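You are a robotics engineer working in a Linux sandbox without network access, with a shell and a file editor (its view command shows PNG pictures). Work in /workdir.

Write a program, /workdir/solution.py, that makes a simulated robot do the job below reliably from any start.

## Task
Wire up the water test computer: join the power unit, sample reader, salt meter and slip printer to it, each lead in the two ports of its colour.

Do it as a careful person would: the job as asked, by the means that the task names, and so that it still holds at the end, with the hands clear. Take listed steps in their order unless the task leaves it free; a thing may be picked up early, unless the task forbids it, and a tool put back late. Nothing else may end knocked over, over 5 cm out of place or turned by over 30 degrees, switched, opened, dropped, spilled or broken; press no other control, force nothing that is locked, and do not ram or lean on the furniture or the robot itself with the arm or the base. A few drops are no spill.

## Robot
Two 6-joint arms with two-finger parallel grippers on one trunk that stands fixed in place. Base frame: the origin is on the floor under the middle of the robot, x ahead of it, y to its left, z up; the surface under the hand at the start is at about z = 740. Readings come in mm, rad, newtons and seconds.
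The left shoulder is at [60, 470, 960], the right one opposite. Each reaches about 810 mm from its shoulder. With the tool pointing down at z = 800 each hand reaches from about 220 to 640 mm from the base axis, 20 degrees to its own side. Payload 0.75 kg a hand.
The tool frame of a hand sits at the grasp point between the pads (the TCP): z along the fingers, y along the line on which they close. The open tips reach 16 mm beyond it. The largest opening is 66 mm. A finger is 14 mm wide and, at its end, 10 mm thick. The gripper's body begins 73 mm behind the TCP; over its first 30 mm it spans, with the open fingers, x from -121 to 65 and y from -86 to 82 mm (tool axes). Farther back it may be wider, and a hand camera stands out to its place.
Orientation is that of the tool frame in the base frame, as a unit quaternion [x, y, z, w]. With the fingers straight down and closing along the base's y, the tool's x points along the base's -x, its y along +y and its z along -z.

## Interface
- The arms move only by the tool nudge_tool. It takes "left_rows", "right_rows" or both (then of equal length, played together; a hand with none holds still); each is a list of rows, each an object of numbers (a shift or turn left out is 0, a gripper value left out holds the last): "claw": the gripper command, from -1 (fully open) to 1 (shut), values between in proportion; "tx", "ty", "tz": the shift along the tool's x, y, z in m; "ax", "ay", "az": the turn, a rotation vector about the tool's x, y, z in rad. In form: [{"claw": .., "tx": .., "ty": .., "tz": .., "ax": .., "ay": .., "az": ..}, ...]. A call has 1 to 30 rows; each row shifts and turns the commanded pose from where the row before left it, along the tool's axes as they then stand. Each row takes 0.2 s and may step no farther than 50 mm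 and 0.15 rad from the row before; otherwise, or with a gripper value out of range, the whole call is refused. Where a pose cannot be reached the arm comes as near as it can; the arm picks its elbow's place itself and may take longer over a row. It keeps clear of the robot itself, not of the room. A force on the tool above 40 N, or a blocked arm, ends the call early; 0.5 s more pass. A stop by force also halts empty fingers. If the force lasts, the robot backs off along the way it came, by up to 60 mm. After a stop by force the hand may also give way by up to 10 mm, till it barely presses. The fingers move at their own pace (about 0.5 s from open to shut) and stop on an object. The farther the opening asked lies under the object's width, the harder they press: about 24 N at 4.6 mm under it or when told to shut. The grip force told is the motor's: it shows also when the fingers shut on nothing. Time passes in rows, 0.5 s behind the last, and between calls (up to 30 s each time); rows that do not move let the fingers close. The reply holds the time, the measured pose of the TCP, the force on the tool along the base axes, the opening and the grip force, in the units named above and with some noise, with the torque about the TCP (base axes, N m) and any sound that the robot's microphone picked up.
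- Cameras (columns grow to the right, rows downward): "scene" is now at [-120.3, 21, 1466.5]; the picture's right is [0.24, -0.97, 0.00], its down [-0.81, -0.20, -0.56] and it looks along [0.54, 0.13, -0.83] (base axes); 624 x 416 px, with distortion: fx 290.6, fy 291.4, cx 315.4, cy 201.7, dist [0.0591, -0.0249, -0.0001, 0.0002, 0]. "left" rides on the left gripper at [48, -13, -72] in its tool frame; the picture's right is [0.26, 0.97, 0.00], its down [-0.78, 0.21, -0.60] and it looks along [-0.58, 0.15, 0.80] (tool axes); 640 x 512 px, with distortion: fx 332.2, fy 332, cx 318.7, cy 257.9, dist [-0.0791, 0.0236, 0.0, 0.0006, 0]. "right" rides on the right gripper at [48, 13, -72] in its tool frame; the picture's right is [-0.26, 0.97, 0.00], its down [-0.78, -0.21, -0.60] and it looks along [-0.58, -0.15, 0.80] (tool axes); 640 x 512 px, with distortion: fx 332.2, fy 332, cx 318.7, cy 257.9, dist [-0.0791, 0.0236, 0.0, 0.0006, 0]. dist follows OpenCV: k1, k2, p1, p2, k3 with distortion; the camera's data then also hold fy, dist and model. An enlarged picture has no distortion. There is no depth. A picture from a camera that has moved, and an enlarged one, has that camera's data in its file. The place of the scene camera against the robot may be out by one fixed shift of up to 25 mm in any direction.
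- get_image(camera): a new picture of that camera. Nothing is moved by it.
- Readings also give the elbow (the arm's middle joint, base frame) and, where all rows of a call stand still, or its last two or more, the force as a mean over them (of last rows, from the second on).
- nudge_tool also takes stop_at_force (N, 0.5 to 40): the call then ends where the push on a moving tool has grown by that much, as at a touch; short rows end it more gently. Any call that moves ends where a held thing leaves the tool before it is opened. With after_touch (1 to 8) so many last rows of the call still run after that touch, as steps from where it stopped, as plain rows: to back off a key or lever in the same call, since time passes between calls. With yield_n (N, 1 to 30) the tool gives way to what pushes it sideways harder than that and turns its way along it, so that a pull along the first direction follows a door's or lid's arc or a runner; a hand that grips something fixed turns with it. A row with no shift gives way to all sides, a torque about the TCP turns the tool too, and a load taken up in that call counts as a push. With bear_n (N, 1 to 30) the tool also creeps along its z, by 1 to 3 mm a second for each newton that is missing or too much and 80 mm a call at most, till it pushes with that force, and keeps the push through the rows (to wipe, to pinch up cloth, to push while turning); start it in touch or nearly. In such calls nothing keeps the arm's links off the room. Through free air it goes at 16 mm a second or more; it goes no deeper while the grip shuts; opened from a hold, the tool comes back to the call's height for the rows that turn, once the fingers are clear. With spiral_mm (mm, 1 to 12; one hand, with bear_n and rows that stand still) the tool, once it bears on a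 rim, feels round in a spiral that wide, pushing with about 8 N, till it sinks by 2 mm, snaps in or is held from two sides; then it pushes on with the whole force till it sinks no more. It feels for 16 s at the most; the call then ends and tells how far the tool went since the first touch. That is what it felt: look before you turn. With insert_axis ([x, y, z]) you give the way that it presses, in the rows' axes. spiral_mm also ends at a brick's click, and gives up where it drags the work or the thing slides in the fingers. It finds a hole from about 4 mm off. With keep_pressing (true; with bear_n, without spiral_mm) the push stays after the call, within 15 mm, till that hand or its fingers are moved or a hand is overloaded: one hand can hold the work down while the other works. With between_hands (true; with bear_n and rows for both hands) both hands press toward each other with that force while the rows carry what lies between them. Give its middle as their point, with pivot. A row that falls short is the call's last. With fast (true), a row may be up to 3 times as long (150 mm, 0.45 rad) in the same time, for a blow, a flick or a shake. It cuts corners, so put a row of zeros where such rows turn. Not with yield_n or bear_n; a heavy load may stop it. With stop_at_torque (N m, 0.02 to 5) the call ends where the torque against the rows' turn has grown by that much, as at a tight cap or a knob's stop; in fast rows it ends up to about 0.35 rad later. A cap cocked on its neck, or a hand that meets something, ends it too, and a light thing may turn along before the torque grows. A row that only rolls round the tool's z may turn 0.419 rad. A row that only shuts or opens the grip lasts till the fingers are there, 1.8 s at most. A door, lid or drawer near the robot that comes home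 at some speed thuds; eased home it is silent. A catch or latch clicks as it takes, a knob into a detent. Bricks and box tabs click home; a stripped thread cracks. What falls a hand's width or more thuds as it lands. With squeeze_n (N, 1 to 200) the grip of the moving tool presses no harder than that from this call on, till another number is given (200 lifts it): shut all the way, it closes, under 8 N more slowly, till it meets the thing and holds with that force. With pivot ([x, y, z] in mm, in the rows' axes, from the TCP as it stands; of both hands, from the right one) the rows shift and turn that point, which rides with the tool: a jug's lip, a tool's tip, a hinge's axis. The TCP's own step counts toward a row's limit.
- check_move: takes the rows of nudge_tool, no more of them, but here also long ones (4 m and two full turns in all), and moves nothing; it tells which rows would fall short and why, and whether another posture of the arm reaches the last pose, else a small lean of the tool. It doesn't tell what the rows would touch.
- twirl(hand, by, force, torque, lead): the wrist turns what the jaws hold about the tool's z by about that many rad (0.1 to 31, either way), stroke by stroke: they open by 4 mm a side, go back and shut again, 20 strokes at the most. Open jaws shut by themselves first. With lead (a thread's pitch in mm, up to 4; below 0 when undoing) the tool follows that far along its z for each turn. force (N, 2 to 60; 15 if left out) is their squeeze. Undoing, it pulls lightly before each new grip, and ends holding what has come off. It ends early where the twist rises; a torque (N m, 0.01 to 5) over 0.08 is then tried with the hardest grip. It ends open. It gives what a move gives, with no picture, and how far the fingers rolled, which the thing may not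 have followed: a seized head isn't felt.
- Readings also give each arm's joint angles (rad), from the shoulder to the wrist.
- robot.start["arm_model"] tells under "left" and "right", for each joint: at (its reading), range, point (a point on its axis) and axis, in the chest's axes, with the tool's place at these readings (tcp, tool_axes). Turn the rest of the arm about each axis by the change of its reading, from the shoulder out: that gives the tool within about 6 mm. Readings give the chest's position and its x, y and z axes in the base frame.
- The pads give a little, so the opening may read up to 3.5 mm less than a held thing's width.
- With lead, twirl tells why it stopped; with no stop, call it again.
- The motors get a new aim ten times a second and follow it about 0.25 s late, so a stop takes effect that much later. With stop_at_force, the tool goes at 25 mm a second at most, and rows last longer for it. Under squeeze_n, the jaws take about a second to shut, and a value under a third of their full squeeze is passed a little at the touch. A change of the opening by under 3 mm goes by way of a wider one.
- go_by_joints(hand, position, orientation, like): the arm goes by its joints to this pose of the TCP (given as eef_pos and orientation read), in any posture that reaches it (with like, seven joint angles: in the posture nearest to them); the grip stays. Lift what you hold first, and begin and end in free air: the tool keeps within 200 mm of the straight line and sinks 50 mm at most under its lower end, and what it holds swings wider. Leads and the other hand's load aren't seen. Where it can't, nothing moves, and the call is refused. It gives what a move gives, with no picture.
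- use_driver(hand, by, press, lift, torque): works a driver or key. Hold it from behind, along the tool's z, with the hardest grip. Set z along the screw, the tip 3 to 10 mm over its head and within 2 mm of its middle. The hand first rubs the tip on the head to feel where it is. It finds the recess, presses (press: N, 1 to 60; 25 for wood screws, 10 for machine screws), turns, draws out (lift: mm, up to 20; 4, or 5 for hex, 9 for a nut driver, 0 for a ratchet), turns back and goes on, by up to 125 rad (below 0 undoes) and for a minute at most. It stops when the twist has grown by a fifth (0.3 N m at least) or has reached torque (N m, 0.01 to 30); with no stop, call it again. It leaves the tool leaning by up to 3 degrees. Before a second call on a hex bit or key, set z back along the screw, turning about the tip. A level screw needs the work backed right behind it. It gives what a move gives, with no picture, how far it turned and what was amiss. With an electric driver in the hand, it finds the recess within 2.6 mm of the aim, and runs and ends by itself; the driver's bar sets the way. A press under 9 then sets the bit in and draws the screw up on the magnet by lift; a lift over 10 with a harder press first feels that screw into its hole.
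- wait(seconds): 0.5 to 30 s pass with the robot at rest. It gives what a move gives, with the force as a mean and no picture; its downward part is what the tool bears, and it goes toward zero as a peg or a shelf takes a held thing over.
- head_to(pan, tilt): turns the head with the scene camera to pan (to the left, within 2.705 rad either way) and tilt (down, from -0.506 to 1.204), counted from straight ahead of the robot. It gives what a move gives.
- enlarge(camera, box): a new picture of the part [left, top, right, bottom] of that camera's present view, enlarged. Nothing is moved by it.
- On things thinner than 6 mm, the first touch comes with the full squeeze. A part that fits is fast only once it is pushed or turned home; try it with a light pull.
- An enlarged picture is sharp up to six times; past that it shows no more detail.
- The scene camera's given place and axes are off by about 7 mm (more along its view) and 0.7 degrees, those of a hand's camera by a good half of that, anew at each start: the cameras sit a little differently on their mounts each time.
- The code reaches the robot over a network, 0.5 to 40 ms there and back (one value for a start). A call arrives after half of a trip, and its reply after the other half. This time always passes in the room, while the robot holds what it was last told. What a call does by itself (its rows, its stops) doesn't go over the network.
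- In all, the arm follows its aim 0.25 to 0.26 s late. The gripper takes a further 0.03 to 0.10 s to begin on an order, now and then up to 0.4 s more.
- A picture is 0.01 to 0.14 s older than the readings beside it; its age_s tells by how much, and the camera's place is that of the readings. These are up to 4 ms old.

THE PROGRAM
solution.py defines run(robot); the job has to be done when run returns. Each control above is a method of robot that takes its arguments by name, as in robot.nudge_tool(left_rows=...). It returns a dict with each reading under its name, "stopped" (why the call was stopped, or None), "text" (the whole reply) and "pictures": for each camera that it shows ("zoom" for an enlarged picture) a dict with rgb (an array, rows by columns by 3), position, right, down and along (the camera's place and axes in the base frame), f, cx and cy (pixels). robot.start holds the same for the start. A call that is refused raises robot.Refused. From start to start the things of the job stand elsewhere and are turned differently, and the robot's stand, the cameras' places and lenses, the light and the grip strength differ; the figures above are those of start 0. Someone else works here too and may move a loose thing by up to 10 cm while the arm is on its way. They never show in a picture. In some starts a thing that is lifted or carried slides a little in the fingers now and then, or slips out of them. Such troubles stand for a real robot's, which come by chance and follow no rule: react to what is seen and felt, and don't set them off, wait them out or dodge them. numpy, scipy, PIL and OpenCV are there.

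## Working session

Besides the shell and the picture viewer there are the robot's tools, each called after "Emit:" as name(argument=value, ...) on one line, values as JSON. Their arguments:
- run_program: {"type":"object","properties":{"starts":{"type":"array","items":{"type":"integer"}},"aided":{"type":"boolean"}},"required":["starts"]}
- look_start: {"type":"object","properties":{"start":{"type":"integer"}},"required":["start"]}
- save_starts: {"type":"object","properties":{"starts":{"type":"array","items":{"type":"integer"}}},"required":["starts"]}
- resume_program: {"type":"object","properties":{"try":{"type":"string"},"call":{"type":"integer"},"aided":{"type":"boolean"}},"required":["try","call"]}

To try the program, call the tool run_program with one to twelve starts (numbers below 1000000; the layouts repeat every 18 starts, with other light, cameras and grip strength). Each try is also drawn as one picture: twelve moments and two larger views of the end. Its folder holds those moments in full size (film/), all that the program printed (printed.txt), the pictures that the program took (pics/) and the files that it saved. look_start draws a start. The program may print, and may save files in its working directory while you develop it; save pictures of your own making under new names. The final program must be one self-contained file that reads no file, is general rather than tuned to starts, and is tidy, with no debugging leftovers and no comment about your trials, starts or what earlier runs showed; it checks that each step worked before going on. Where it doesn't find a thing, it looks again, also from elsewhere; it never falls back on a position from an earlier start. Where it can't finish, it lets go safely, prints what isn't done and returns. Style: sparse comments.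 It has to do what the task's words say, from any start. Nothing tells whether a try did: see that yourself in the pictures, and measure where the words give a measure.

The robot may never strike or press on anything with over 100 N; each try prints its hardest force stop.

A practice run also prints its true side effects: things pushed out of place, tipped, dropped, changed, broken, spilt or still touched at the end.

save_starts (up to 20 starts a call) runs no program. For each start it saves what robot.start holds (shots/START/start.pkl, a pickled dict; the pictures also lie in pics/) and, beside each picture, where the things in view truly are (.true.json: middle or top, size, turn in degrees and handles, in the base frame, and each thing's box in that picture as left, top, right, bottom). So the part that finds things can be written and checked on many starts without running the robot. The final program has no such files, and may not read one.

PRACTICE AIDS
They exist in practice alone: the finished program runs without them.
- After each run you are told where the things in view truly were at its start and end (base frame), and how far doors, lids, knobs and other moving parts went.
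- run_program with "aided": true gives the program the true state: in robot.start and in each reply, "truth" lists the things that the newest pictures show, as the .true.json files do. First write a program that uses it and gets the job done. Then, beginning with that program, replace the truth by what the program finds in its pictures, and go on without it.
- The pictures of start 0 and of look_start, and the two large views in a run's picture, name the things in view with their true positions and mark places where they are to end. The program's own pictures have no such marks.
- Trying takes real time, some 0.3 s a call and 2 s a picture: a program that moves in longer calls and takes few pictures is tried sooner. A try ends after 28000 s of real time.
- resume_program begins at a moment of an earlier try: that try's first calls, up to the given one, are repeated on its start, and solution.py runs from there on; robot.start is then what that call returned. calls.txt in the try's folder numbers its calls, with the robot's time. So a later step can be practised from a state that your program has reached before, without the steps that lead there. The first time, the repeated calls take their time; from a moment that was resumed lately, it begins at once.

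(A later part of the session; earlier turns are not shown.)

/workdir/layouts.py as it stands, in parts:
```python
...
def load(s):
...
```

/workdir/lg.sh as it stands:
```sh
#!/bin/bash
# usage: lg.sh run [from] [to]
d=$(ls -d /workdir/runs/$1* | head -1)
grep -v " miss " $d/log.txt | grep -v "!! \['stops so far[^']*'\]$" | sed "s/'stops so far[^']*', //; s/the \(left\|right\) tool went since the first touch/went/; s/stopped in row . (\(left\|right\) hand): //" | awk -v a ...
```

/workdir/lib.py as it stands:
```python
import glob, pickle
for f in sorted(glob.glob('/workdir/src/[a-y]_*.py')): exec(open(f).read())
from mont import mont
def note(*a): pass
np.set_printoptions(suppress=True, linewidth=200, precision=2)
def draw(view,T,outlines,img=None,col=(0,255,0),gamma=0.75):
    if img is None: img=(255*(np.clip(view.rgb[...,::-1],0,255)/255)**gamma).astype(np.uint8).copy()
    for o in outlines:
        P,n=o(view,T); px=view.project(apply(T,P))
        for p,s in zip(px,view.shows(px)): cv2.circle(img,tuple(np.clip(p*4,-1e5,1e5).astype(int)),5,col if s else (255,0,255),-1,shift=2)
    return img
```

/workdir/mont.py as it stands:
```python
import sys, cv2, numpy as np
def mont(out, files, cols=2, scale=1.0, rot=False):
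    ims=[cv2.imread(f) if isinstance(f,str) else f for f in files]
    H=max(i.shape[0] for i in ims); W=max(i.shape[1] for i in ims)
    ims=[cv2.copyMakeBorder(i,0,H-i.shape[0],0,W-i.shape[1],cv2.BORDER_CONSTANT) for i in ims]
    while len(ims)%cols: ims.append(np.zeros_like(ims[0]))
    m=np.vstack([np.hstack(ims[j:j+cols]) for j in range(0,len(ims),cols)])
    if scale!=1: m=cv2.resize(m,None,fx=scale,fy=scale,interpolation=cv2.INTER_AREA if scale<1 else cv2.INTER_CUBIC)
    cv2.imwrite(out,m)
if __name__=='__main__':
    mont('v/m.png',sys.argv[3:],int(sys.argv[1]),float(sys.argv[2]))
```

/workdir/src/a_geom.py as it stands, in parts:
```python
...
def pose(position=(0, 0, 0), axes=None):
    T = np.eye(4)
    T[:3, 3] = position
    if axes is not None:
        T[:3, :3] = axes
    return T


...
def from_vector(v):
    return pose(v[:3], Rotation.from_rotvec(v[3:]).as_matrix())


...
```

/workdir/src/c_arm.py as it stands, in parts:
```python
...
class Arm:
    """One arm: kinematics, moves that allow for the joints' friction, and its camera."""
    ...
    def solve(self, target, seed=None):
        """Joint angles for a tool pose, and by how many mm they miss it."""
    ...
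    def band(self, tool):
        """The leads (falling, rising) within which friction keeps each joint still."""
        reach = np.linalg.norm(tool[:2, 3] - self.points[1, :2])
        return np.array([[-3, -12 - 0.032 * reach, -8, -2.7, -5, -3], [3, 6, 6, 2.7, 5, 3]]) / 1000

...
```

```bash
cd /workdir; ls -la --time-style=full-iso runs/017*/log.txt runs/017*/dbg/001.jpg; grep -E "plan|TOW|TOPPLE|BACK OUT|CAME OUT|PORT MOVED|!!|grip|crossings|Trouble|inspect" runs/017_start2/log.txt | cut -c1-170; grep inspect runs/017_start33/log.txt | cut -c1-170
```

```text
-rw-r--r-- 1 agent agent 46752 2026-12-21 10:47:10.289175855 +0000 runs/017_start2/dbg/001.jpg
-rw-r--r-- 1 agent agent 34935 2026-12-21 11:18:51.386691932 +0000 runs/017_start2/log.txt
-rw-r--r-- 1 agent agent 48357 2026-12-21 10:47:09.009851209 +0000 runs/017_start33/dbg/001.jpg
-rw-r--r-- 1 agent agent 18476 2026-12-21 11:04:54.858663102 +0000 runs/017_start33/log.txt
#34 p4 crossings (black, black)
#35 p4 plan the red port of the salt meter <385 -396 747 y3> right tilt 14.00 cost 2.69 spot None
#42 p6 grip -1.00 0 16.80
#62 p11 BACK OUT
#91 p15 BACK OUT
#117 p19 !! ['heard: snap']
#127 p19 plan the black port of the computer <358 -79 747 y-3> left tilt 20.00 cost 0.06 spot None
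#134 p21 grip -1.00 0 16.70
#157 p29 !! ['heard: snap']
#167 p29 plan the blue port of the sample reader <325 381 747 y6> left tilt 14.00 cost 7.35 spot None
#174 p31 grip -1.00 0 16.80
#194 p36 BACK OUT
#212 p40 !! ['heard: snap']
#222 p40 plan the black port of the power unit <372 76 747 y-45> left tilt 14.00 cost 0.13 spot None
#230 p42 grip -9.00 0 18.60
#240 p44 grip -15.00 -6 17.10
#240 p44 TOW
#250 p46 grip -1.00 0 17.00
#269 p52 !! ['heard: snap']
#279 p52 plan the yellow port of the computer <394 -30 747 y-9> right tilt 20.00 cost 0.04 spot None
#286 p54 grip -5.00 0 16.90
#310 p60 BACK OUT
#335 p64 BACK OUT
#354 p68 BACK OUT
#375 p72 BACK OUT
Trouble: the plug did not snap into the yellow port of the computer.
#388 p72 plan the yellow port of the computer <367 -103 747 y-30> right tilt 26.00 cost 0.32 spot None
#397 p75 grip 5.00 0 17.20
#421 p81 BACK OUT
#443 p85 BACK OUT
#462 p89 BACK OUT
#481 p93 !! ['heard: snap']
#490 p93 plan the blue port of the computer <342 224 747 y29> left tilt 14.00 cost 9.05 spot <388 30 747 y0>
#497 p95 grip -3.00 0 17.00
#508 p95 plan the blue port of the computer <400 48 747 y-39> left tilt 14.00 cost 8.22 spot <388 -6 747 y-18>
#516 p97 grip -1.00 0 17.00
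#526 p97 plan the blue port of the computer <406 -4 747 y-59> left tilt 32.00 cost 8.00 spot None
#533 p99 grip -1.00 0 17.00
#553 p105 !! ['stopped in row 4 (left hand): the force on the tool passed its limit at 40 N (the readings are from after the stop)']
#555 p105 BACK OUT
#572 p109 !! ['heard: snap']
#582 p109 plan the red port of the computer <378 -237 747 y-36> right tilt 14.00 cost 8.18 spot <370 -24 747 y18>
#589 p111 grip -23.00 0 4.90
#589 p111 TOW
#599 p113 grip 3.00 0 17.10
#610 p113 plan the red port of the computer <365 -23 747 y18> left tilt 26.00 cost 0.37 spot None
#618 p115 grip -1.00 0 16.90
#636 p121 !! ['heard: snap']
#646 p121 plan the yellow port of the slip printer <373 -182 747 y-9> right tilt 20.00 cost 0.19 spot None
#653 p123 grip -1.00 0 17.00
#673 p129 !! ['heard: snap']
#684 p130 inspect the blue port of the computer gap 0.37 1.00 52 0.72 [-4.5 -6.3 1.9 -0.0 0.2 0.9] [-0.1 -0.1 0.0 0.0 0.0]
#686 p131 inspect the red port of the computer gap -0.45 0.99 49 0.77 [-4.8 -7.5 3.5 0.0 -0.5 0.0] [-0.1 -0.1 -0.0 0.0 0.0]
#688 p132 inspect the black port of the computer gap 1.57 0.95 49 0.32 [-4.9 -6.7 1.9 -0.0 -0.5 -0.1] [-0.8 -0.0 0.0 -0.0 -0.0]
#690 p133 inspect the blue port of the sample reader gap -0.45 1.00 41 0.67 [-4.7 -7.2 1.9 -0.0 -0.0 -0.7] [-0.0 -0.0 0.0 0.0 0.0]
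#692 p134 inspect the black port of the power unit gap 1.95 0.99 48 0.42 [-3.6 -7.5 2.2 -0.0 -0.3 -0.2] [-1.6 -0.0 0.0 0.0 0.1]
#695 p134 grip -1 0 17.00
#706 p135 inspect the black port of the power unit gap -0.07 1.00 46 0.35 [-1.1 -1.3 -0.8 0.0 -0.3 0.3] [-0.6 -0.0 0.0 0.0 0.0]
#710 p136 inspect the yellow port of the computer gap 1.33 0.97 40 0.63 [1.7 -0.0 0.7 -0.0 -0.2 -1.5] [0.2 -0.1 -0.0 0.0 -0.0]
Trouble: the red port of the salt meter is not where it was.
Trouble: the yellow port of the slip printer is not where it was.
#726 p141 inspect the blue port of the computer gap 0.32 0.99 50 0.74 [-0.2 0.6 -1.0 -0.0 0.1 0.9] [-0.1 -0.1 0.0 0.0 -0.0]
#728 p142 inspect the red port of the computer gap 0.42 0.99 47 0.76 [-1.3 -0.2 -1.2 -0.0 -0.4 -0.1] [-0.2 -0.0 0.0 0.0 0.0]
#730 p143 inspect the black port of the computer gap 1.55 0.99 48 0.33 [-0.3 0.1 -0.9 0.0 -0.6 0.0] [-0.8 -0.0 0.0 -0.0 -0.0]
#732 p144 inspect the blue port of the sample reader gap 0.12 1.00 40 0.73 [-1.2 0.0 -0.7 -0.0 -0.0 -0.6] [-0.2 -0.1 0.0 0.0 0.0]
#734 p145 inspect the black port of the power unit gap 0.03 0.97 47 0.37 [-0.0 0.3 0.1 0.0 -0.3 0.3] [-0.6 -0.0 0.0 -0.0 0.0]
#738 p146 inspect the yellow port of the computer gap 1.30 0.99 41 0.65 [-0.4 0.0 0.5 -0.0 -0.2 -1.4] [-0.3 -0.1 -0.0 -0.0 0.0]
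Trouble: the red port of the salt meter is not where it was.
Trouble: the yellow port of the slip printer is not where it was.
#754 p151 inspect the blue port of the computer gap 0.32 1.00 51 0.72 [-0.1 0.0 0.0 -0.0 0.2 1.0] [-0.1 -0.1 0.0 0.0 -0.0]
#756 p152 inspect the red port of the computer gap -0.47 0.99 47 0.76 [0.5 0.2 -0.2 0.0 -0.5 -0.0] [-0.2 -0.0 0.0 0.0 0.0]
#758 p153 inspect the black port of the computer gap 1.62 0.99 46 0.32 [-0.4 -0.3 0.1 -0.0 -0.5 -0.0] [-0.7 -0.0 0.0 -0.0 0.0]
#760 p154 inspect the blue port of the sample reader gap -0.45 1.00 40 0.68 [0.2 0.1 -0.0 -0.0 -0.0 -0.6] [-0.2 -0.0 0.0 -0.0 0.0]
#762 p155 inspect the black port of the power unit gap 0.03 1.00 47 0.36 [-0.0 -0.2 0.3 0.0 -0.3 0.3] [-0.6 -0.0 0.0 -0.0 0.0]
#766 p156 inspect the yellow port of the computer gap 1.29 0.99 41 0.63 [0.0 -0.3 -0.0 -0.0 -0.2 -1.5] [-0.3 -0.1 -0.0 0.0 0.0]
Trouble: the red port of the salt meter is not where it was.
Trouble: the yellow port of the slip printer is not where it was.
#421 p83 inspect the blue port of the computer gap -0.21 1.00 51 0.76 [2.6 -1.8 0.6 0.0 -0.2 1.9] [0.1 -0.1 0.0 0.0 -0.0]
#423 p84 inspect the red port of the computer gap -0.34 0.97 51 0.80 [0.7 -1.7 1.3 0.0 -0.6 0.6] [-0.1 -0.1 -0.0 0.0 0.0]
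#425 p85 inspect the black port of the computer gap 0.16 0.99 47 0.38 [1.0 -1.5 1.8 0.0 -0.3 0.5] [-1.0 -0.0 -0.0 -0.0 0.0]
#427 p86 inspect the blue port of the sample reader gap -0.44 0.98 41 0.77 [1.5 -0.7 1.2 0.0 -0.7 0.4] [0.1 -0.1 0.0 0.0 -0.0]
#429 p87 inspect the black port of the power unit gap -1.17 1.00 47 0.37 [0.9 -0.6 2.2 0.0 -0.3 0.1] [-0.8 0.0 -0.0 0.0 -0.0]
#433 p88 inspect the yellow port of the computer gap -0.12 0.99 51 0.62 [-1.7 1.7 1.8 0.0 0.3 -0.8] [0.4 -0.1 0.0 -0.0 0.0]
#435 p89 inspect the red port of the salt meter gap -0.60 1.00 48 0.67 [-2.6 2.1 1.6 -0.0 -0.1 -0.2] [0.2 -0.1 0.0 -0.0 0.0]
#437 p90 inspect the yellow port of the slip printer gap -0.58 0.99 42 0.67 [-3.1 2.6 1.0 0.0 -0.2 0.1] [0.2 -0.1 -0.0 0.0 0.0]
```

View /workdir/runs/017_start2/film.png

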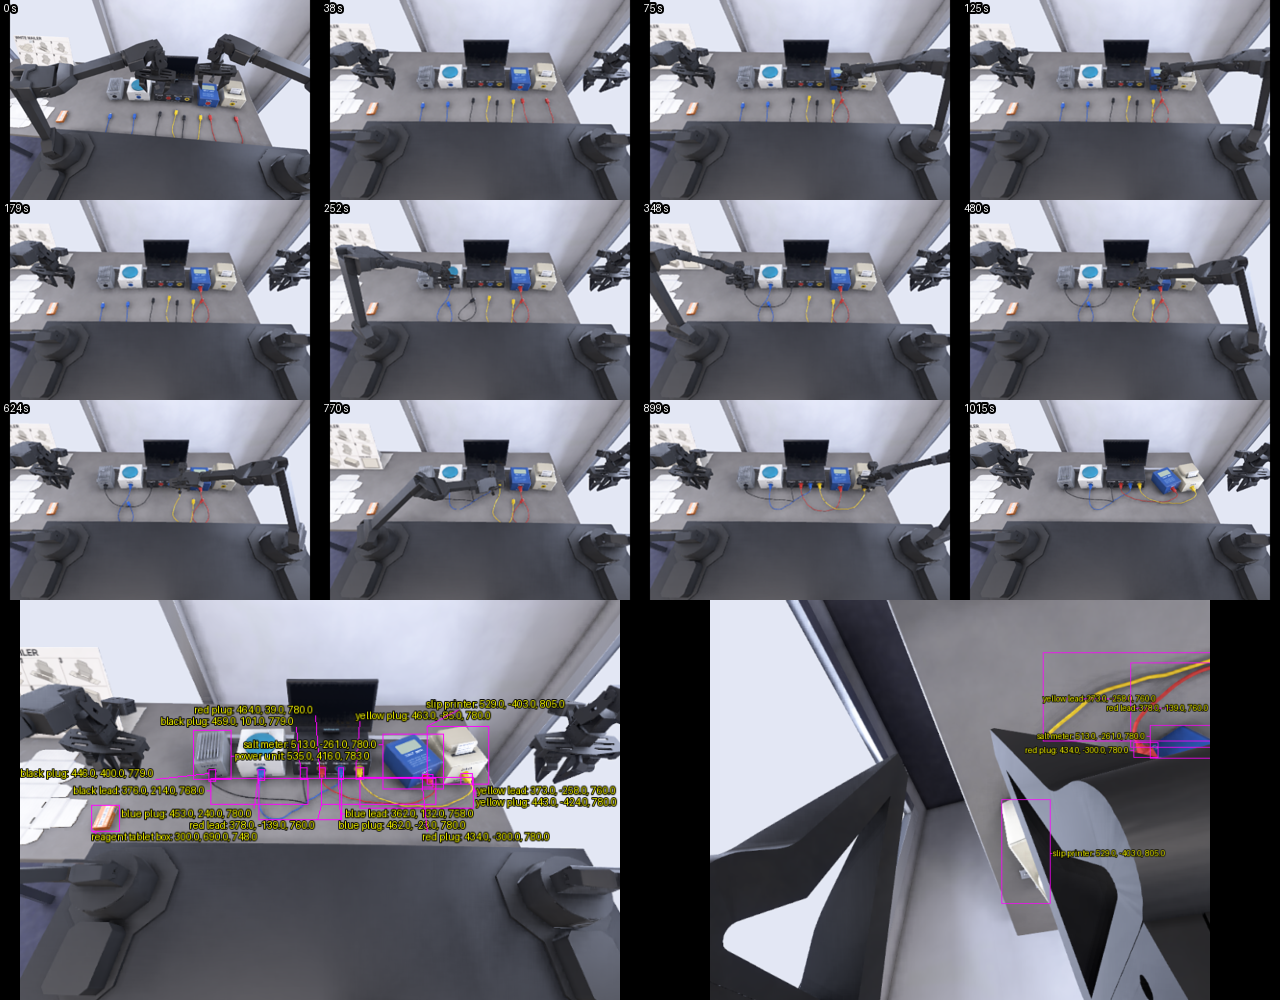

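```bash
cd /workdir; d=runs/017_start2/dbg; python3 mont.py 3 0.7 $d/136.jpg $d/137.jpg $d/138.jpg $d/009.jpg $d/010.jpg $d/011.jpg; grep -E "calib|register" runs/017_start2/log.txt runs/017_start33/log.txt| cut -c1-150; W=150 ./lg.sh 017_start2 43 120; python3 - <<'E'
import pickle,numpy as np
np.set_printoptions(precision=0,suppress=True)
for e in pickle.load(open('runs/017_start2/rec.pkl','rb'))['rec']:
    if 706<e['n']<718: print(e['n'],e['side'],e['tool0'][:3,3],e['tool'][:3,3],e['command'][:3,3],e['force'],len(e['rows']))
E
```

```text
runs/017_start2/log.txt:#7 p0 calibration left 0.97 [-4.3 4.8 -2.2 -0.1 -0.3 -0.1]
runs/017_start2/log.txt:#13 p0 calibration right 0.90 [4.2 5.1 5.3 -0.2 -0.1 0.2]
runs/017_start2/log.txt:#21 p1 register left [-5.6 31.4 -6.2] 0.90
runs/017_start2/log.txt:#24 p2 register right [-15.0 18.4 1.6] 0.95
runs/017_start2/log.txt:#390 p73 register right [-10.9 19.1 0.7] 0.93
runs/017_start33/log.txt:#7 p0 calibration left 0.96 [0.6 2.0 1.3 0.2 0.1 -0.1]
runs/017_start33/log.txt:#13 p0 calibration right 0.97 [-0.4 5.0 1.8 0.2 -0.1 0.2]
runs/017_start33/log.txt:#21 p1 register left [4.9 -23.0 5.8] 0.94
runs/017_start33/log.txt:#24 p2 register right [9.5 -21.2 -2.8] 0.99
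#44 p7 held [0.1 0.1 1.3 -0.2 -1.7 -0.1] 0.76 59
#45 p8 port [2.0 -0.6 1.5 -0.0 -0.3 0.4] 0.95 75
#47 p9 held [0.1 -0.1 -0.2 0.0 -0.9 0.1] 0.98 60 0.28
#47 p9 near [1.9 -0.7 -1.0 0.0 0.2 -0.3] 0.94 85 tip [-24.0 3.3 1.1 -0.4 -0.0 0.7]
#49 p10 held [0.1 -0.1 -0.2 -0.1 -0.9 -0.0] 0.98 60 0.30
#49 p10 near [0.4 -0.6 0.5 -0.0 -0.1 -0.0] 0.92 80 tip [-10.1 1.8 -0.9 0.0 0.4 0.2]
#51 p11 held [0.2 -0.1 -0.3 0.1 -0.9 -0.0] 0.95 60 0.26
#51 p11 near [0.1 -0.6 -0.2 0.0 0.1 -0.0] 1.00 37 tip [-0.3 0.0 0.9 0.1 -0.1 0.3]
#52 p11 enter [2.9 -0.1 -1.1] [-11.6 -8.4 1.2]
#53 p11 enter [2.9 -0.3 -0.5] [-3.8 -3.4 -10.8]
#54 p11 enter [3.1 -0.2 -0.3] [1.0 2.9 -8.5]
#55 p11 enter [3.1 -0.2 -0.3] [0.2 2.4 -8.6]
#56 p11 enter [3.0 -0.3 -0.1] [-4.5 -3.5 -11.1]
#57 p11 enter [3.4 -0.3 -1.0] [8.3 7.8 -6.6]
#58 p11 enter [4.0 -0.3 -1.5] [-13.5 -10.6 3.2]
#59 p11 enter [4.4 -0.1 0.1] [2.5 3.5 -7.9]
#60 p11 enter [4.4 0.1 -0.7] [7.9 8.6 -7.4]
#61 p11 enter [4.4 0.1 -0.8] [6.4 7.3 -5.2]
#62 p11 enter [4.5 0.0 -0.3] [-6.8 -4.0 -9.1]
#62 p11 BACK OUT
#65 p12 held [0.1 -0.1 -0.3 0.0 -0.9 -0.1] 0.98 60 0.25
#65 p12 near [-0.4 1.6 0.1 -0.0 0.1 0.0] 0.93 80 tip [-22.4 0.4 -0.8 -0.1 -0.4 -0.3]
#67 p13 held [0.1 -0.1 -0.3 0.1 -0.8 -0.1] 0.89 60 0.23
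#67 p13 near [-0.2 -0.7 0.2 0.0 0.2 0.4] 0.94 60 tip [-7.3 0.1 0.9 0.1 -0.2 -0.5]
#69 p14 held [0.2 -0.1 -0.3 0.1 -0.8 -0.2] 0.93 60 0.25
#69 p14 near [-0.5 -0.2 0.6 -0.0 -0.1 0.4] 0.96 43 tip [-0.4 -0.4 -1.1 0.1 0.3 -0.4]
#70 p14 enter [2.0 -0.4 0.1] [-10.7 -8.2 3.2]
#71 p14 enter [3.0 0.2 -0.8] [-7.2 -4.2 3.7]
#72 p14 enter [3.2 0.1 -0.9] [8.4 8.3 -6.3]
#73 p14 enter [3.1 -0.0 -0.7] [7.9 8.4 -7.2]
#74 p14 enter [3.2 -0.2 -0.3] [-5.2 -4.0 -10.5]
#75 p14 enter [3.3 -0.1 -0.9] [7.8 9.1 -6.0]
#76 p14 enter [3.8 -0.2 -2.0] [-11.5 -8.3 1.2]
#77 p14 enter [4.1 -0.0 -1.6] [3.6 2.1 -10.5]
#78 p14 enter [4.7 -0.4 -1.8] [11.2 10.4 -9.4]
#79 p14 enter [4.8 -0.4 -1.6] [-1.7 -0.3 -9.0]
#80 p14 enter [5.1 -0.2 -0.0] [-5.0 -5.4 -10.8]
#81 p15 held [0.1 -0.1 -0.3 0.1 -0.5 -0.2] 0.97 58 0.21
#81 p15 near [0.8 0.0 1.4 -0.0 0.4 -0.3] 1.00 37 tip [4.3 -0.2 -1.4 -0.5 0.2 0.2]
#82 p15 seat [5.4 0.1 -3.0] [-8.9 -6.2 2.8] False
#83 p15 seat [7.1 -0.3 -3.3] [-12.5 -9.0 4.8] False
#84 p15 seat [9.1 -0.2 -3.3] [-16.6 -10.8 6.2] False
#85 p15 seat [10.6 -0.5 -3.1] [-21.2 -13.0 8.4] False
#86 p15 seat [10.7 -0.5 -3.2] [-21.6 -12.3 8.2] False
#87 p15 seat [10.8 -0.5 -3.1] [-16.2 -9.6 3.7] False
#88 p15 seat [11.0 -0.5 -3.1] [-20.8 -12.3 7.7] False
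#89 p15 seat [11.1 -0.4 -3.4] [-21.2 -13.3 7.5] False
#90 p15 seat [12.7 -0.4 -3.3] [-18.8 -11.5 6.3] False
#91 p15 seat [13.2 -0.4 -3.2] [-19.0 -10.8 4.9] False
#91 p15 BACK OUT
#94 p16 held [0.1 -0.1 -0.3 0.0 -0.9 -0.2] 0.98 60 0.28
#94 p16 near [-0.3 1.2 -2.0 0.0 -0.6 -0.5] 0.94 76 tip [-20.5 -0.2 1.2 -0.3 0.7 0.6]
#96 p17 held [0.1 -0.1 -0.3 0.1 -0.6 -0.3] 0.91 60 0.29
#96 p17 near [0.0 -0.8 0.1 0.0 0.3 0.3] 0.96 57 tip [-6.4 3.0 2.4 0.5 -0.6 -0.1]
#98 p18 held [0.2 -0.1 -0.4 0.1 -0.8 -0.3] 0.91 60 0.32
#98 p18 near [-0.2 -0.4 0.1 0.0 0.2 0.0] 0.99 42 tip [-1.2 -1.2 0.6 -0.3 -0.0 -0.3]
#99 p18 enter [1.8 -0.6 0.2] [-11.0 -7.3 2.0]
#100 p18 enter [2.9 0.6 -0.8] [-13.3 -10.0 3.0]
#101 p18 enter [3.6 0.4 -0.6] [5.3 6.2 -7.2]
#102 p18 enter [3.8 0.1 -0.7] [-1.6 0.9 -8.7]
#103 p18 enter [3.2 -0.2 -1.0] [2.1 4.5 -12.8]
#104 p18 enter [3.4 -0.5 -1.2] [8.2 9.1 -7.1]
#105 p18 enter [3.8 -0.6 -1.3] [-8.8 -6.4 2.2]
#106 p18 enter [2.4 -0.5 -0.1] [-6.2 -3.7 -9.0]
#107 p18 enter [3.0 -1.0 -0.9] [8.9 8.3 -6.3]
#108 p18 enter [4.4 -0.6 -1.2] [-8.5 -6.4 3.7]
#109 p18 enter [4.9 -0.3 -1.2] [-3.8 -5.0 3.3]
#110 p19 held [0.1 -0.1 -0.3 0.1 -0.7 -0.2] 0.96 60 0.25
#110 p19 near [0.6 -0.5 -0.0 0.0 -0.2 0.1] 1.00 38 tip [4.3 0.2 -1.2 -0.7 0.9 -0.6]
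#111 p19 seat [7.7 -0.3 -1.5] [3.1 3.5 8.1] False
#112 p19 seat [9.7 -0.5 -1.2] [-19.5 -12.4 7.4] False
#113 p19 seat [10.5 -0.5 -1.3] [-19.4 -11.8 9.1] False
#114 p19 seat [10.5 -0.4 -1.3] [-17.4 -9.4 4.8] False
#115 p19 seat [10.9 -0.4 -1.4] [-21.0 -11.3 8.6] False
#116 p19 seat [12.9 -0.5 -1.4] [-19.8 -12.0 8.5] False
#117 p19 !! ['heard: snap']
#117 p19 seat [14.5 -0.7 -1.2] [-20.0 -11.9 8.3] True
#118 p19 seat [14.6 -0.6 -1.4] [-16.7 -8.0 12.1] True
#119 p19 seat [14.7 -0.6 -1.4] [-14.3 -5.3 13.4] True
707 left [441. 400. 844.] [441. 400. 845.] [442. 399. 853.] [11.2, -2.6, -5.1] 1
708 left [441. 400. 845.] [287. 478. 980.] [287. 480. 983.] [9.4, 0.3, 1.6] 6
709 right [ 288. -480.  978.] [455. -84. 839.] [452. -81. 844.] [-9.5, -13.8, 1.0] 14
711 right [455. -84. 839.] [ 419. -199.  839.] [ 435. -215.  856.] [4.9, 21.6, -10.4] 5
714 right [ 419. -199.  839.] [ 430. -218.  842.] [ 425. -203.  852.] [7.7, 6.9, -5.3] 1
715 right [ 430. -218.  842.] [ 299. -489.  984.] [ 287. -480.  983.] [6.7, -0.4, -3.0] 9
716 right [ 299. -489.  984.] [ 442. -371.  851.] [ 442. -365.  847.] [-9.9, -5.5, 2.7] 8
```

View /workdir/v/m.png

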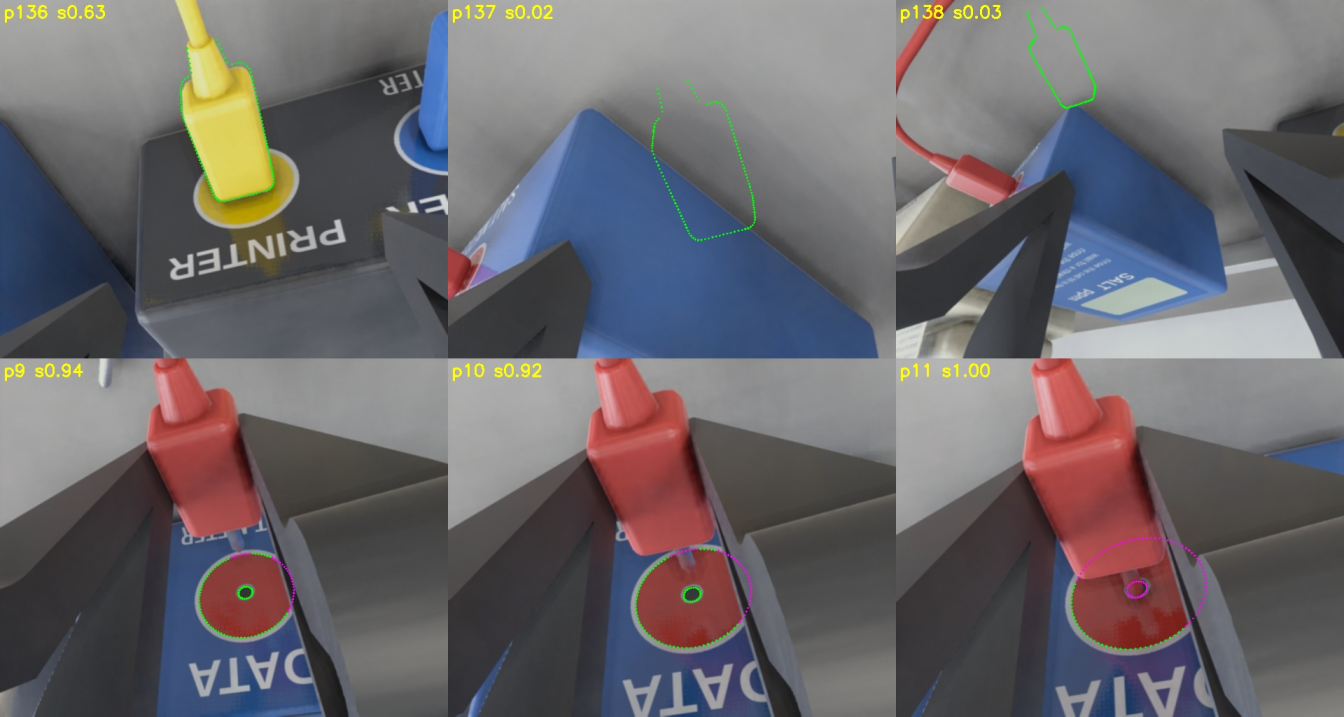

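```bash
cd /workdir; W=130 ./lg.sh 017_start2 176 212 | grep -v held;  W=130 ./lg.sh 017_start2 288 356 | grep -v held
```

```text
#177 p33 port [1.9 1.8 1.1 -2.6 1.6 0.3] 0.97 107
#179 p34 near [1.4 -3.2 1.1 -0.5 0.6 -0.2] 0.95 107 tip [-24.6 1.3 -2.4 0.6 -0.6 -0.1]
#181 p35 near [0.7 -2.2 0.6 -0.7 0.5 -0.4] 0.97 76 tip [-9.4 3.6 -1.3 0.5 -0.5 0.5]
#183 p36 near [-0.9 -1.8 1.0 -0.3 0.5 -0.1] 1.00 52 tip [0.0 2.6 -1.1 0.4 -0.1 0.5]
#184 p36 enter [1.5 0.7 -1.0] [-12.2 8.2 2.1]
#185 p36 enter [2.6 -0.6 -0.3] [0.7 -0.9 -7.1]
#186 p36 enter [2.7 -0.6 -0.3] [1.5 -2.5 -6.3]
#187 p36 enter [2.8 -0.6 -0.3] [-3.8 0.3 -7.8]
#188 p36 enter [2.7 -0.6 -0.2] [-3.6 1.3 -9.5]
#189 p36 enter [2.9 -0.9 -0.0] [-2.4 -1.7 -5.7]
#190 p36 enter [3.3 -0.6 -0.6] [4.8 -5.8 -3.9]
#191 p36 enter [2.7 -0.1 -0.1] [-8.2 2.3 -10.5]
#192 p36 enter [2.8 -0.2 0.2] [-4.3 0.8 -7.3]
#193 p36 enter [4.3 -0.7 -0.7] [-9.9 4.1 6.3]
#194 p36 enter [4.5 -0.7 -0.4] [4.8 -7.0 -4.6]
#194 p36 BACK OUT
#197 p37 near [0.7 2.8 -1.5 0.1 -0.3 0.3] 0.94 110 tip [-22.4 -2.5 0.4 0.2 0.5 -0.5]
#199 p38 near [-0.2 -1.7 1.2 -0.4 0.6 -0.4] 0.99 70 tip [-5.7 0.1 -0.1 -0.1 -1.1 0.2]
#201 p39 near [0.0 -1.2 -0.0 -0.0 -0.3 0.2] 1.00 35 tip [-0.9 0.1 0.1 -0.1 0.3 0.0]
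#202 p39 enter [1.1 0.1 -0.2] [-7.7 3.3 2.2]
#203 p39 enter [2.5 -0.2 -0.1] [-11.6 7.2 4.7]
#204 p39 enter [3.6 -0.8 -0.2] [-14.4 6.9 5.3]
#205 p39 enter [3.8 -0.8 -0.1] [-11.9 3.7 3.9]
#206 p39 enter [3.7 -0.7 0.2] [-1.8 -1.6 -9.9]
#207 p39 enter [4.2 -0.6 -0.0] [-11.0 4.4 7.2]
#208 p39 enter [4.9 -0.8 -0.8] [-4.3 -1.1 8.4]
#209 p40 near [0.3 -0.5 0.1 -0.0 -0.3 0.1] 0.97 38 tip [4.6 -0.3 -0.9 -0.2 0.1 -0.3]
#210 p40 seat [4.9 -0.4 -1.0] [-21.8 10.1 9.4] False
#211 p40 seat [7.1 -0.8 -0.7] [-14.9 6.8 9.8] False
#212 p40 !! ['heard: snap']
#212 p40 seat [8.0 -0.9 -0.9] [-20.4 10.3 8.8] True
#289 p56 port [0.6 2.0 -1.1 1.1 -1.1 4.5] 0.98 96
#291 p57 near [1.2 -1.9 0.6 0.0 1.1 0.3] 0.98 125 tip [-23.9 5.7 -0.1 0.1 -1.3 -0.3]
#293 p58 near [0.0 -0.9 0.7 0.2 0.9 0.4] 0.98 78 tip [-8.1 1.1 -1.1 -0.2 -1.1 -0.4]
#295 p59 near [0.1 0.1 0.7 0.3 -0.2 -0.3] 0.98 59 tip [-1.4 0.6 -0.4 -0.1 0.5 0.2]
#296 p59 enter [4.3 0.4 -0.8] [-9.3 -10.6 3.5]
#297 p59 enter [3.6 0.6 0.4] [-7.4 -5.1 -6.8]
#298 p59 enter [4.3 0.4 -0.5] [8.1 11.6 -3.4]
#299 p59 enter [4.3 0.5 -0.4] [6.7 11.4 -4.3]
#300 p59 enter [4.3 0.4 -0.4] [5.2 10.1 -4.2]
#301 p59 enter [4.4 0.3 -0.4] [5.9 10.5 -3.3]
#302 p59 enter [6.2 -0.3 -1.7] [-14.0 -15.1 2.4]
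#303 p60 near [0.3 -0.6 0.1 0.0 -0.3 -0.0] 0.99 36 tip [5.9 0.3 -1.8 0.1 0.5 0.0]
#304 p60 seat [9.2 0.0 -2.0] [-15.2 -14.5 5.3] False
#305 p60 seat [10.7 0.1 -1.9] [-19.6 -18.5 7.4] False
#306 p60 seat [11.2 -0.1 -2.1] [-21.7 -19.5 8.6] False
#307 p60 seat [11.4 -0.0 -2.1] [-19.9 -18.0 7.0] False
#308 p60 seat [12.0 -0.1 -2.0] [-21.9 -20.6 8.8] False
#309 p60 seat [12.1 -0.0 -2.1] [-22.5 -20.1 7.5] False
#310 p60 seat [12.5 0.3 -1.8] [-2.3 3.0 -2.0] False
#310 p60 BACK OUT
#313 p61 near [-0.6 1.3 -0.6 -0.4 -0.4 -0.2] 0.98 85 tip [-20.9 -2.5 -1.3 -0.2 0.6 0.3]
#315 p62 near [-0.5 -0.4 0.3 0.4 0.3 0.4] 0.99 62 tip [-8.8 0.3 1.6 -0.1 -0.1 -0.6]
#317 p63 near [0.4 -0.6 0.4 -0.0 -0.0 -0.0] 1.00 35 tip [0.2 0.5 -0.3 0.2 -0.2 -0.1]
#318 p63 enter [1.4 -1.8 0.5] [-11.3 -12.3 1.9]
#319 p63 enter [3.0 0.4 0.7] [-6.2 -8.3 3.8]
#320 p63 enter [3.4 0.9 0.3] [-10.0 -11.3 2.9]
#321 p63 enter [4.1 0.4 0.1] [-10.6 -10.4 2.3]
#322 p63 enter [4.5 -0.1 0.1] [3.8 6.8 -5.8]
#323 p63 enter [4.6 -0.9 -1.3] [3.0 5.2 4.1]
#324 p63 enter [4.9 -0.8 -1.1] [-11.9 -12.1 1.4]
#325 p64 near [0.1 -0.3 0.1 0.0 -0.0 -0.1] 0.99 33 tip [4.8 -0.5 -1.2 -0.4 0.4 -0.2]
#326 p64 seat [6.5 0.6 -1.3] [-13.0 -12.8 4.7] False
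#327 p64 seat [7.9 0.2 -1.3] [-8.7 -6.4 6.1] False
#328 p64 seat [8.8 0.1 -1.3] [-14.7 -14.4 5.0] False
#329 p64 seat [9.6 0.1 -1.3] [-13.7 -13.5 4.7] False
#330 p64 seat [9.9 -0.0 -1.3] [-15.4 -15.2 6.0] False
#331 p64 seat [10.1 -0.1 -1.3] [-14.7 -13.1 3.6] False
#332 p64 seat [10.9 0.1 -1.5] [-11.5 -9.8 7.8] False
#333 p64 seat [11.1 0.1 -1.5] [-11.9 -8.8 8.4] False
#334 p64 seat [11.4 0.2 -1.6] [-19.4 -20.0 7.0] False
#335 p64 seat [11.9 0.1 -1.2] [-13.0 -9.7 8.1] False
#335 p64 BACK OUT
#338 p65 near [-0.1 1.4 -0.7 -0.3 -0.4 -0.3] 0.98 87 tip [-22.4 -2.8 -2.4 -0.3 0.7 0.4]
#340 p66 near [-0.5 -0.8 0.7 0.2 0.2 0.1] 0.98 59 tip [-8.1 -0.4 2.1 0.2 -0.2 -0.2]
#342 p67 near [0.0 -0.3 -0.1 0.0 0.1 -0.1] 0.99 33 tip [-1.7 -0.4 0.7 -0.0 -0.0 -0.2]
#343 p67 enter [2.8 0.7 1.4] [-10.5 -12.7 2.3]
#344 p67 enter [4.5 1.6 -0.1] [-7.2 -6.2 5.0]
#345 p67 enter [5.3 0.5 -0.3] [5.3 9.6 -5.7]
#346 p68 near [0.8 0.0 0.2 0.0 -0.1 0.1] 1.00 36 tip [4.2 -0.1 -1.5 0.3 0.8 -0.7]
#347 p68 seat [7.2 -0.5 -2.0] [-11.6 -12.3 6.5] False
#348 p68 seat [9.8 -0.9 -1.8] [-16.6 -17.7 5.7] False
#349 p68 seat [11.0 -0.8 -2.0] [-19.6 -20.5 8.5] False
#350 p68 seat [11.7 -0.7 -2.1] [-20.9 -21.5 7.9] False
#351 p68 seat [11.9 -0.6 -2.0] [-21.2 -20.7 7.0] False
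#352 p68 seat [12.2 -0.6 -2.1] [-22.2 -21.4 8.8] False
#353 p68 seat [12.8 -0.8 -2.0] [-20.6 -22.0 7.2] False
#354 p68 seat [13.5 -0.7 -1.9] [3.1 8.4 -0.9] False
#354 p68 BACK OUT
```

```bash
cd /workdir; W=100 ./lg.sh 017_start33 | grep -E "enter|seat|plan|TOW|grip" | awk '{ if ($3=="enter"||$3=="seat") {printf "%s%s %s %s ", substr($3,1,1), $4,$5,$6} else {printf "\n%s\n", $0} }' | grep -v '^$' | cut -c1-330
```

```text
#35 p4 plan the red port of the salt meter <426 -252 747 y-12> right tilt 20.00 cost 0.04 spot None
#42 p6 grip -1.00 0 17.00
e[2.1 -0.1 0.3] e[3.7 0.3 -0.6] e[4.8 0.4 -0.6] e[4.8 0.4 -0.5] s[8.0 0.1 -0.8] s[10.4 0.1 -0.7] s[11.9 0.2 -0.7] s[14.1 0.4 -0.6] s[14.6 0.4 -0.3] s[14.8 0.5 -0.5] 
#71 p12 plan the black port of the computer <469 25 747 y23> right tilt 26.00 cost 7.39 spot <388 30
#78 p14 grip -3.00 0 16.80
#89 p14 plan the black port of the computer <386 30 747 y33> left tilt 14.00 cost 1.41 spot None
#97 p16 grip -1.00 0 17.10
e[2.6 0.3 0.5] e[3.5 0.2 -1.2] e[4.5 0.3 -0.8] e[4.4 0.4 -0.7] e[4.4 0.4 -0.5] e[4.8 0.1 -1.1] s[6.2 -0.0 -1.3] s[7.5 0.2 -1.5] s[7.9 0.0 -1.2] s[8.6 0.2 -1.3] s[10.6 0.2 -1.4] s[11.1 0.2 -1.5] s[11.5 -0.0 -1.6] 
#131 p23 plan the blue port of the sample reader <372 511 747 y-6> left tilt 14.00 cost 1.33 spot No
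#138 p25 grip -1.00 0 16.70
e[1.8 -0.2 -0.8] e[1.8 0.2 -0.2] e[1.9 0.1 -0.1] e[2.0 0.1 -0.1] e[2.0 0.1 -0.1] e[3.0 -0.4 -0.7] e[3.5 -0.1 -0.7] e[3.4 0.1 -0.2] e[3.6 -0.1 0.0] e[3.9 0.2 -0.7] e[4.3 0.2 -0.6] e[2.0 0.5 -0.3] e[3.5 0.1 -0.3] e[4.0 0.1 -0.2] e[4.2 0.0 -0.4] e[4.3 -0.0 0.0] e[5.2 -0.5 -0.3] s[7.8 -0.3 -0.7] s[10.0 -0.4 -0.7] s[10.2 -0.4 -0.8] s
#184 p34 plan the black port of the power unit <395 169 747 y-18> left tilt 14.00 cost 0.13 spot Non
#191 p36 grip -17.00 0 17.20
#191 p36 TOW
#201 p38 grip -1.00 0 16.90
e[1.6 0.3 -1.2] e[2.2 0.2 -0.6] e[2.2 0.3 -0.5] e[2.3 0.1 -0.4] e[2.2 0.2 -0.3] e[3.6 -0.1 -1.1] e[3.6 0.1 -1.2] e[3.2 0.0 -0.3] e[3.3 0.0 -0.2] e[5.0 -0.2 -1.0] s[7.3 -0.2 -2.5] s[9.8 -0.4 -2.5] s[10.1 -0.5 -2.6] s[11.8 -0.0 -2.7] s[11.9 -0.1 -2.7] 
#235 p44 plan the yellow port of the slip printer <381 -62 747 y-9> right tilt 20.00 cost 0.04 spot 
#242 p46 grip -9.00 0 17.00
#242 p46 TOW
#253 p48 grip -21.00 0 16.60
#253 p48 TOW
#263 p50 grip -1.00 0 17.10
e[2.3 -0.3 -0.2] e[4.5 0.7 0.0] e[5.0 0.7 -0.1] s[7.9 0.2 -0.6] s[9.4 0.7 -0.7] s[11.7 0.7 -0.6] s[13.9 0.9 -0.6] s[14.0 0.9 -0.7] s[14.0 0.9 -0.7] 
#291 p56 plan the blue port of the computer <431 297 747 y-12> left tilt 20.00 cost 3.78 spot None
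#298 p58 grip -1.00 0 17.10
e[2.3 -0.4 0.2] e[3.6 -0.7 0.5] e[4.0 -0.6 0.4] e[4.4 -0.7 0.2] e[4.4 -0.5 0.3] e[4.9 -0.6 0.1] s[6.2 -0.5 -1.1] s[6.5 -0.4 -1.2] s[7.4 -0.5 -1.4] s[8.0 -0.3 -1.3] s[10.7 -0.3 -2.1] s[11.0 -0.2 -2.0] s[11.1 -0.1 -2.0] 
#329 p64 plan the red port of the computer <452 -96 747 y-24> right tilt 14.00 cost 7.52 spot <442 -
#336 p66 grip -5.00 0 17.20
#347 p66 plan the red port of the computer <445 -24 747 y-12> left tilt 32.00 cost 1.39 spot None
#354 p68 grip -1.00 0 17.10
e[3.0 0.4 -0.4] e[4.7 0.3 -0.7] e[5.3 0.5 -0.5] s[7.9 0.4 -0.6] s[10.2 0.5 -0.5] s[11.2 0.5 -0.7] s[13.6 0.4 -0.7] s[14.8 0.4 -0.7] s[15.0 0.4 -0.7] 
#382 p74 plan the yellow port of the computer <340 133 747 y89> right tilt 44.00 cost 7.26 spot None
#389 p76 grip -1.00 0 17.20
e[3.5 0.4 0.5] e[4.6 0.4 -0.1] e[5.7 0.3 -0.3] s[8.1 0.6 -0.1] s[9.6 1.0 -0.3] s[10.6 1.3 -0.3] s[11.1 1.4 -0.4] s[12.3 1.2 -0.2] s[12.5 1.2 -0.2] s[13.0 1.4 -0.3] s[13.5 1.2 -0.3] s[13.8 1.2 -0.3] s[14.0 1.2 -0.3] 
```

```bash
cd /workdir; cat > j8.py <<'E'
from lib import *
import sys
class R: Refused=Exception
for run in sys.argv[1:]:
    D=pickle.load(open(f'runs/{run}/rec.pkl','rb')); r=R(); r.start=dict(D['start'],pictures=dict(left=None,right=None))
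    for side in ('left','right'):
        a=Arm(r,side); C=a.tool; data=[]
        for e in D['rec']:
            if e['side']!=side: continue
            for row in e['rows']: C=C@from_vector(np.array([row.get(k,0) for k in ('tx','ty','tz','ax','ay','az')])*[1000,1000,1000,1,1,1])
            if e['stopped']: break
            if len(e['rows'])>2 and not e['rows'][-1] and np.linalg.norm(e['tool'][:3,3]-e['tool0'][:3,3])>4:
                lead=a.solve(C,e['joints'])[0]-e['joints']; data.append((lead,e['joints']-e['joints0'],np.linalg.norm(e['tool'][:2,3]-a.points[1,:2]),np.array(e['force'])))
        L,W,reach,F=(np.array(x) for x in zip(*data))
        out=[]
        for j in range(6):
            up,dn=W[:,j]>0.003,W[:,j]<-0.003
            # width from neighbours in time
            w=[(L[k,j]-L[k-1,j])*np.sign(W[k,j]) for k in range(1,len(L)) if W[k,j]*W[k-1,j]<0 and min(abs(W[k,j]),abs(W[k-1,j]))>0.003 and abs(reach[k]-reach[k-1])<40]
            out.append('%.1f(%.1f)'%(1000*np.median(w),1000*np.std(w)) if w else '-')
        print(run,side,len(L),' '.join(out),'| mine',(np.diff(a.band(pose((450,100*a.sign,780))),axis=0)*1000).round(1)[0])
E
python3 j8.py 016_start9 017_start2 017_start33
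```

```text
016_start9 left 71 0.2(60.9) - -10.3(207.6) -2.1(166.2) 0.2(315.9) -4.6(70.1) | mine [ 6.  35.2 14.   5.4 10.   6. ]
016_start9 right 41 5.6(1.2) 37.4(20.7) 4.7(6.5) 0.8(3.9) 0.0(7.3) 1.7(9.9) | mine [ 6.  35.2 14.   5.4 10.   6. ]
017_start2 left 41 2.8(3.1) 37.1(3.9) 9.0(5.3) 0.2(4.8) 12.7(7.1) 1.9(7.1) | mine [ 6.  35.2 14.   5.4 10.   6. ]
017_start2 right 66 4.4(2.2) 38.9(4.3) 14.9(4.8) -0.6(6.5) 8.9(6.3) 4.3(6.6) | mine [ 6.  35.2 14.   5.4 10.   6. ]
017_start33 left 39 2.7(1.3) 37.8(2.4) 7.5(7.5) -2.5(8.6) 4.1(6.6) 1.4(8.4) | mine [ 6.  35.2 14.   5.4 10.   6. ]
017_start33 right 30 7.0(1.1) - 9.1(8.4) 3.7(5.1) 5.2(4.7) -5.7(4.0) | mine [ 6.  35.2 14.   5.4 10.   6. ]
```

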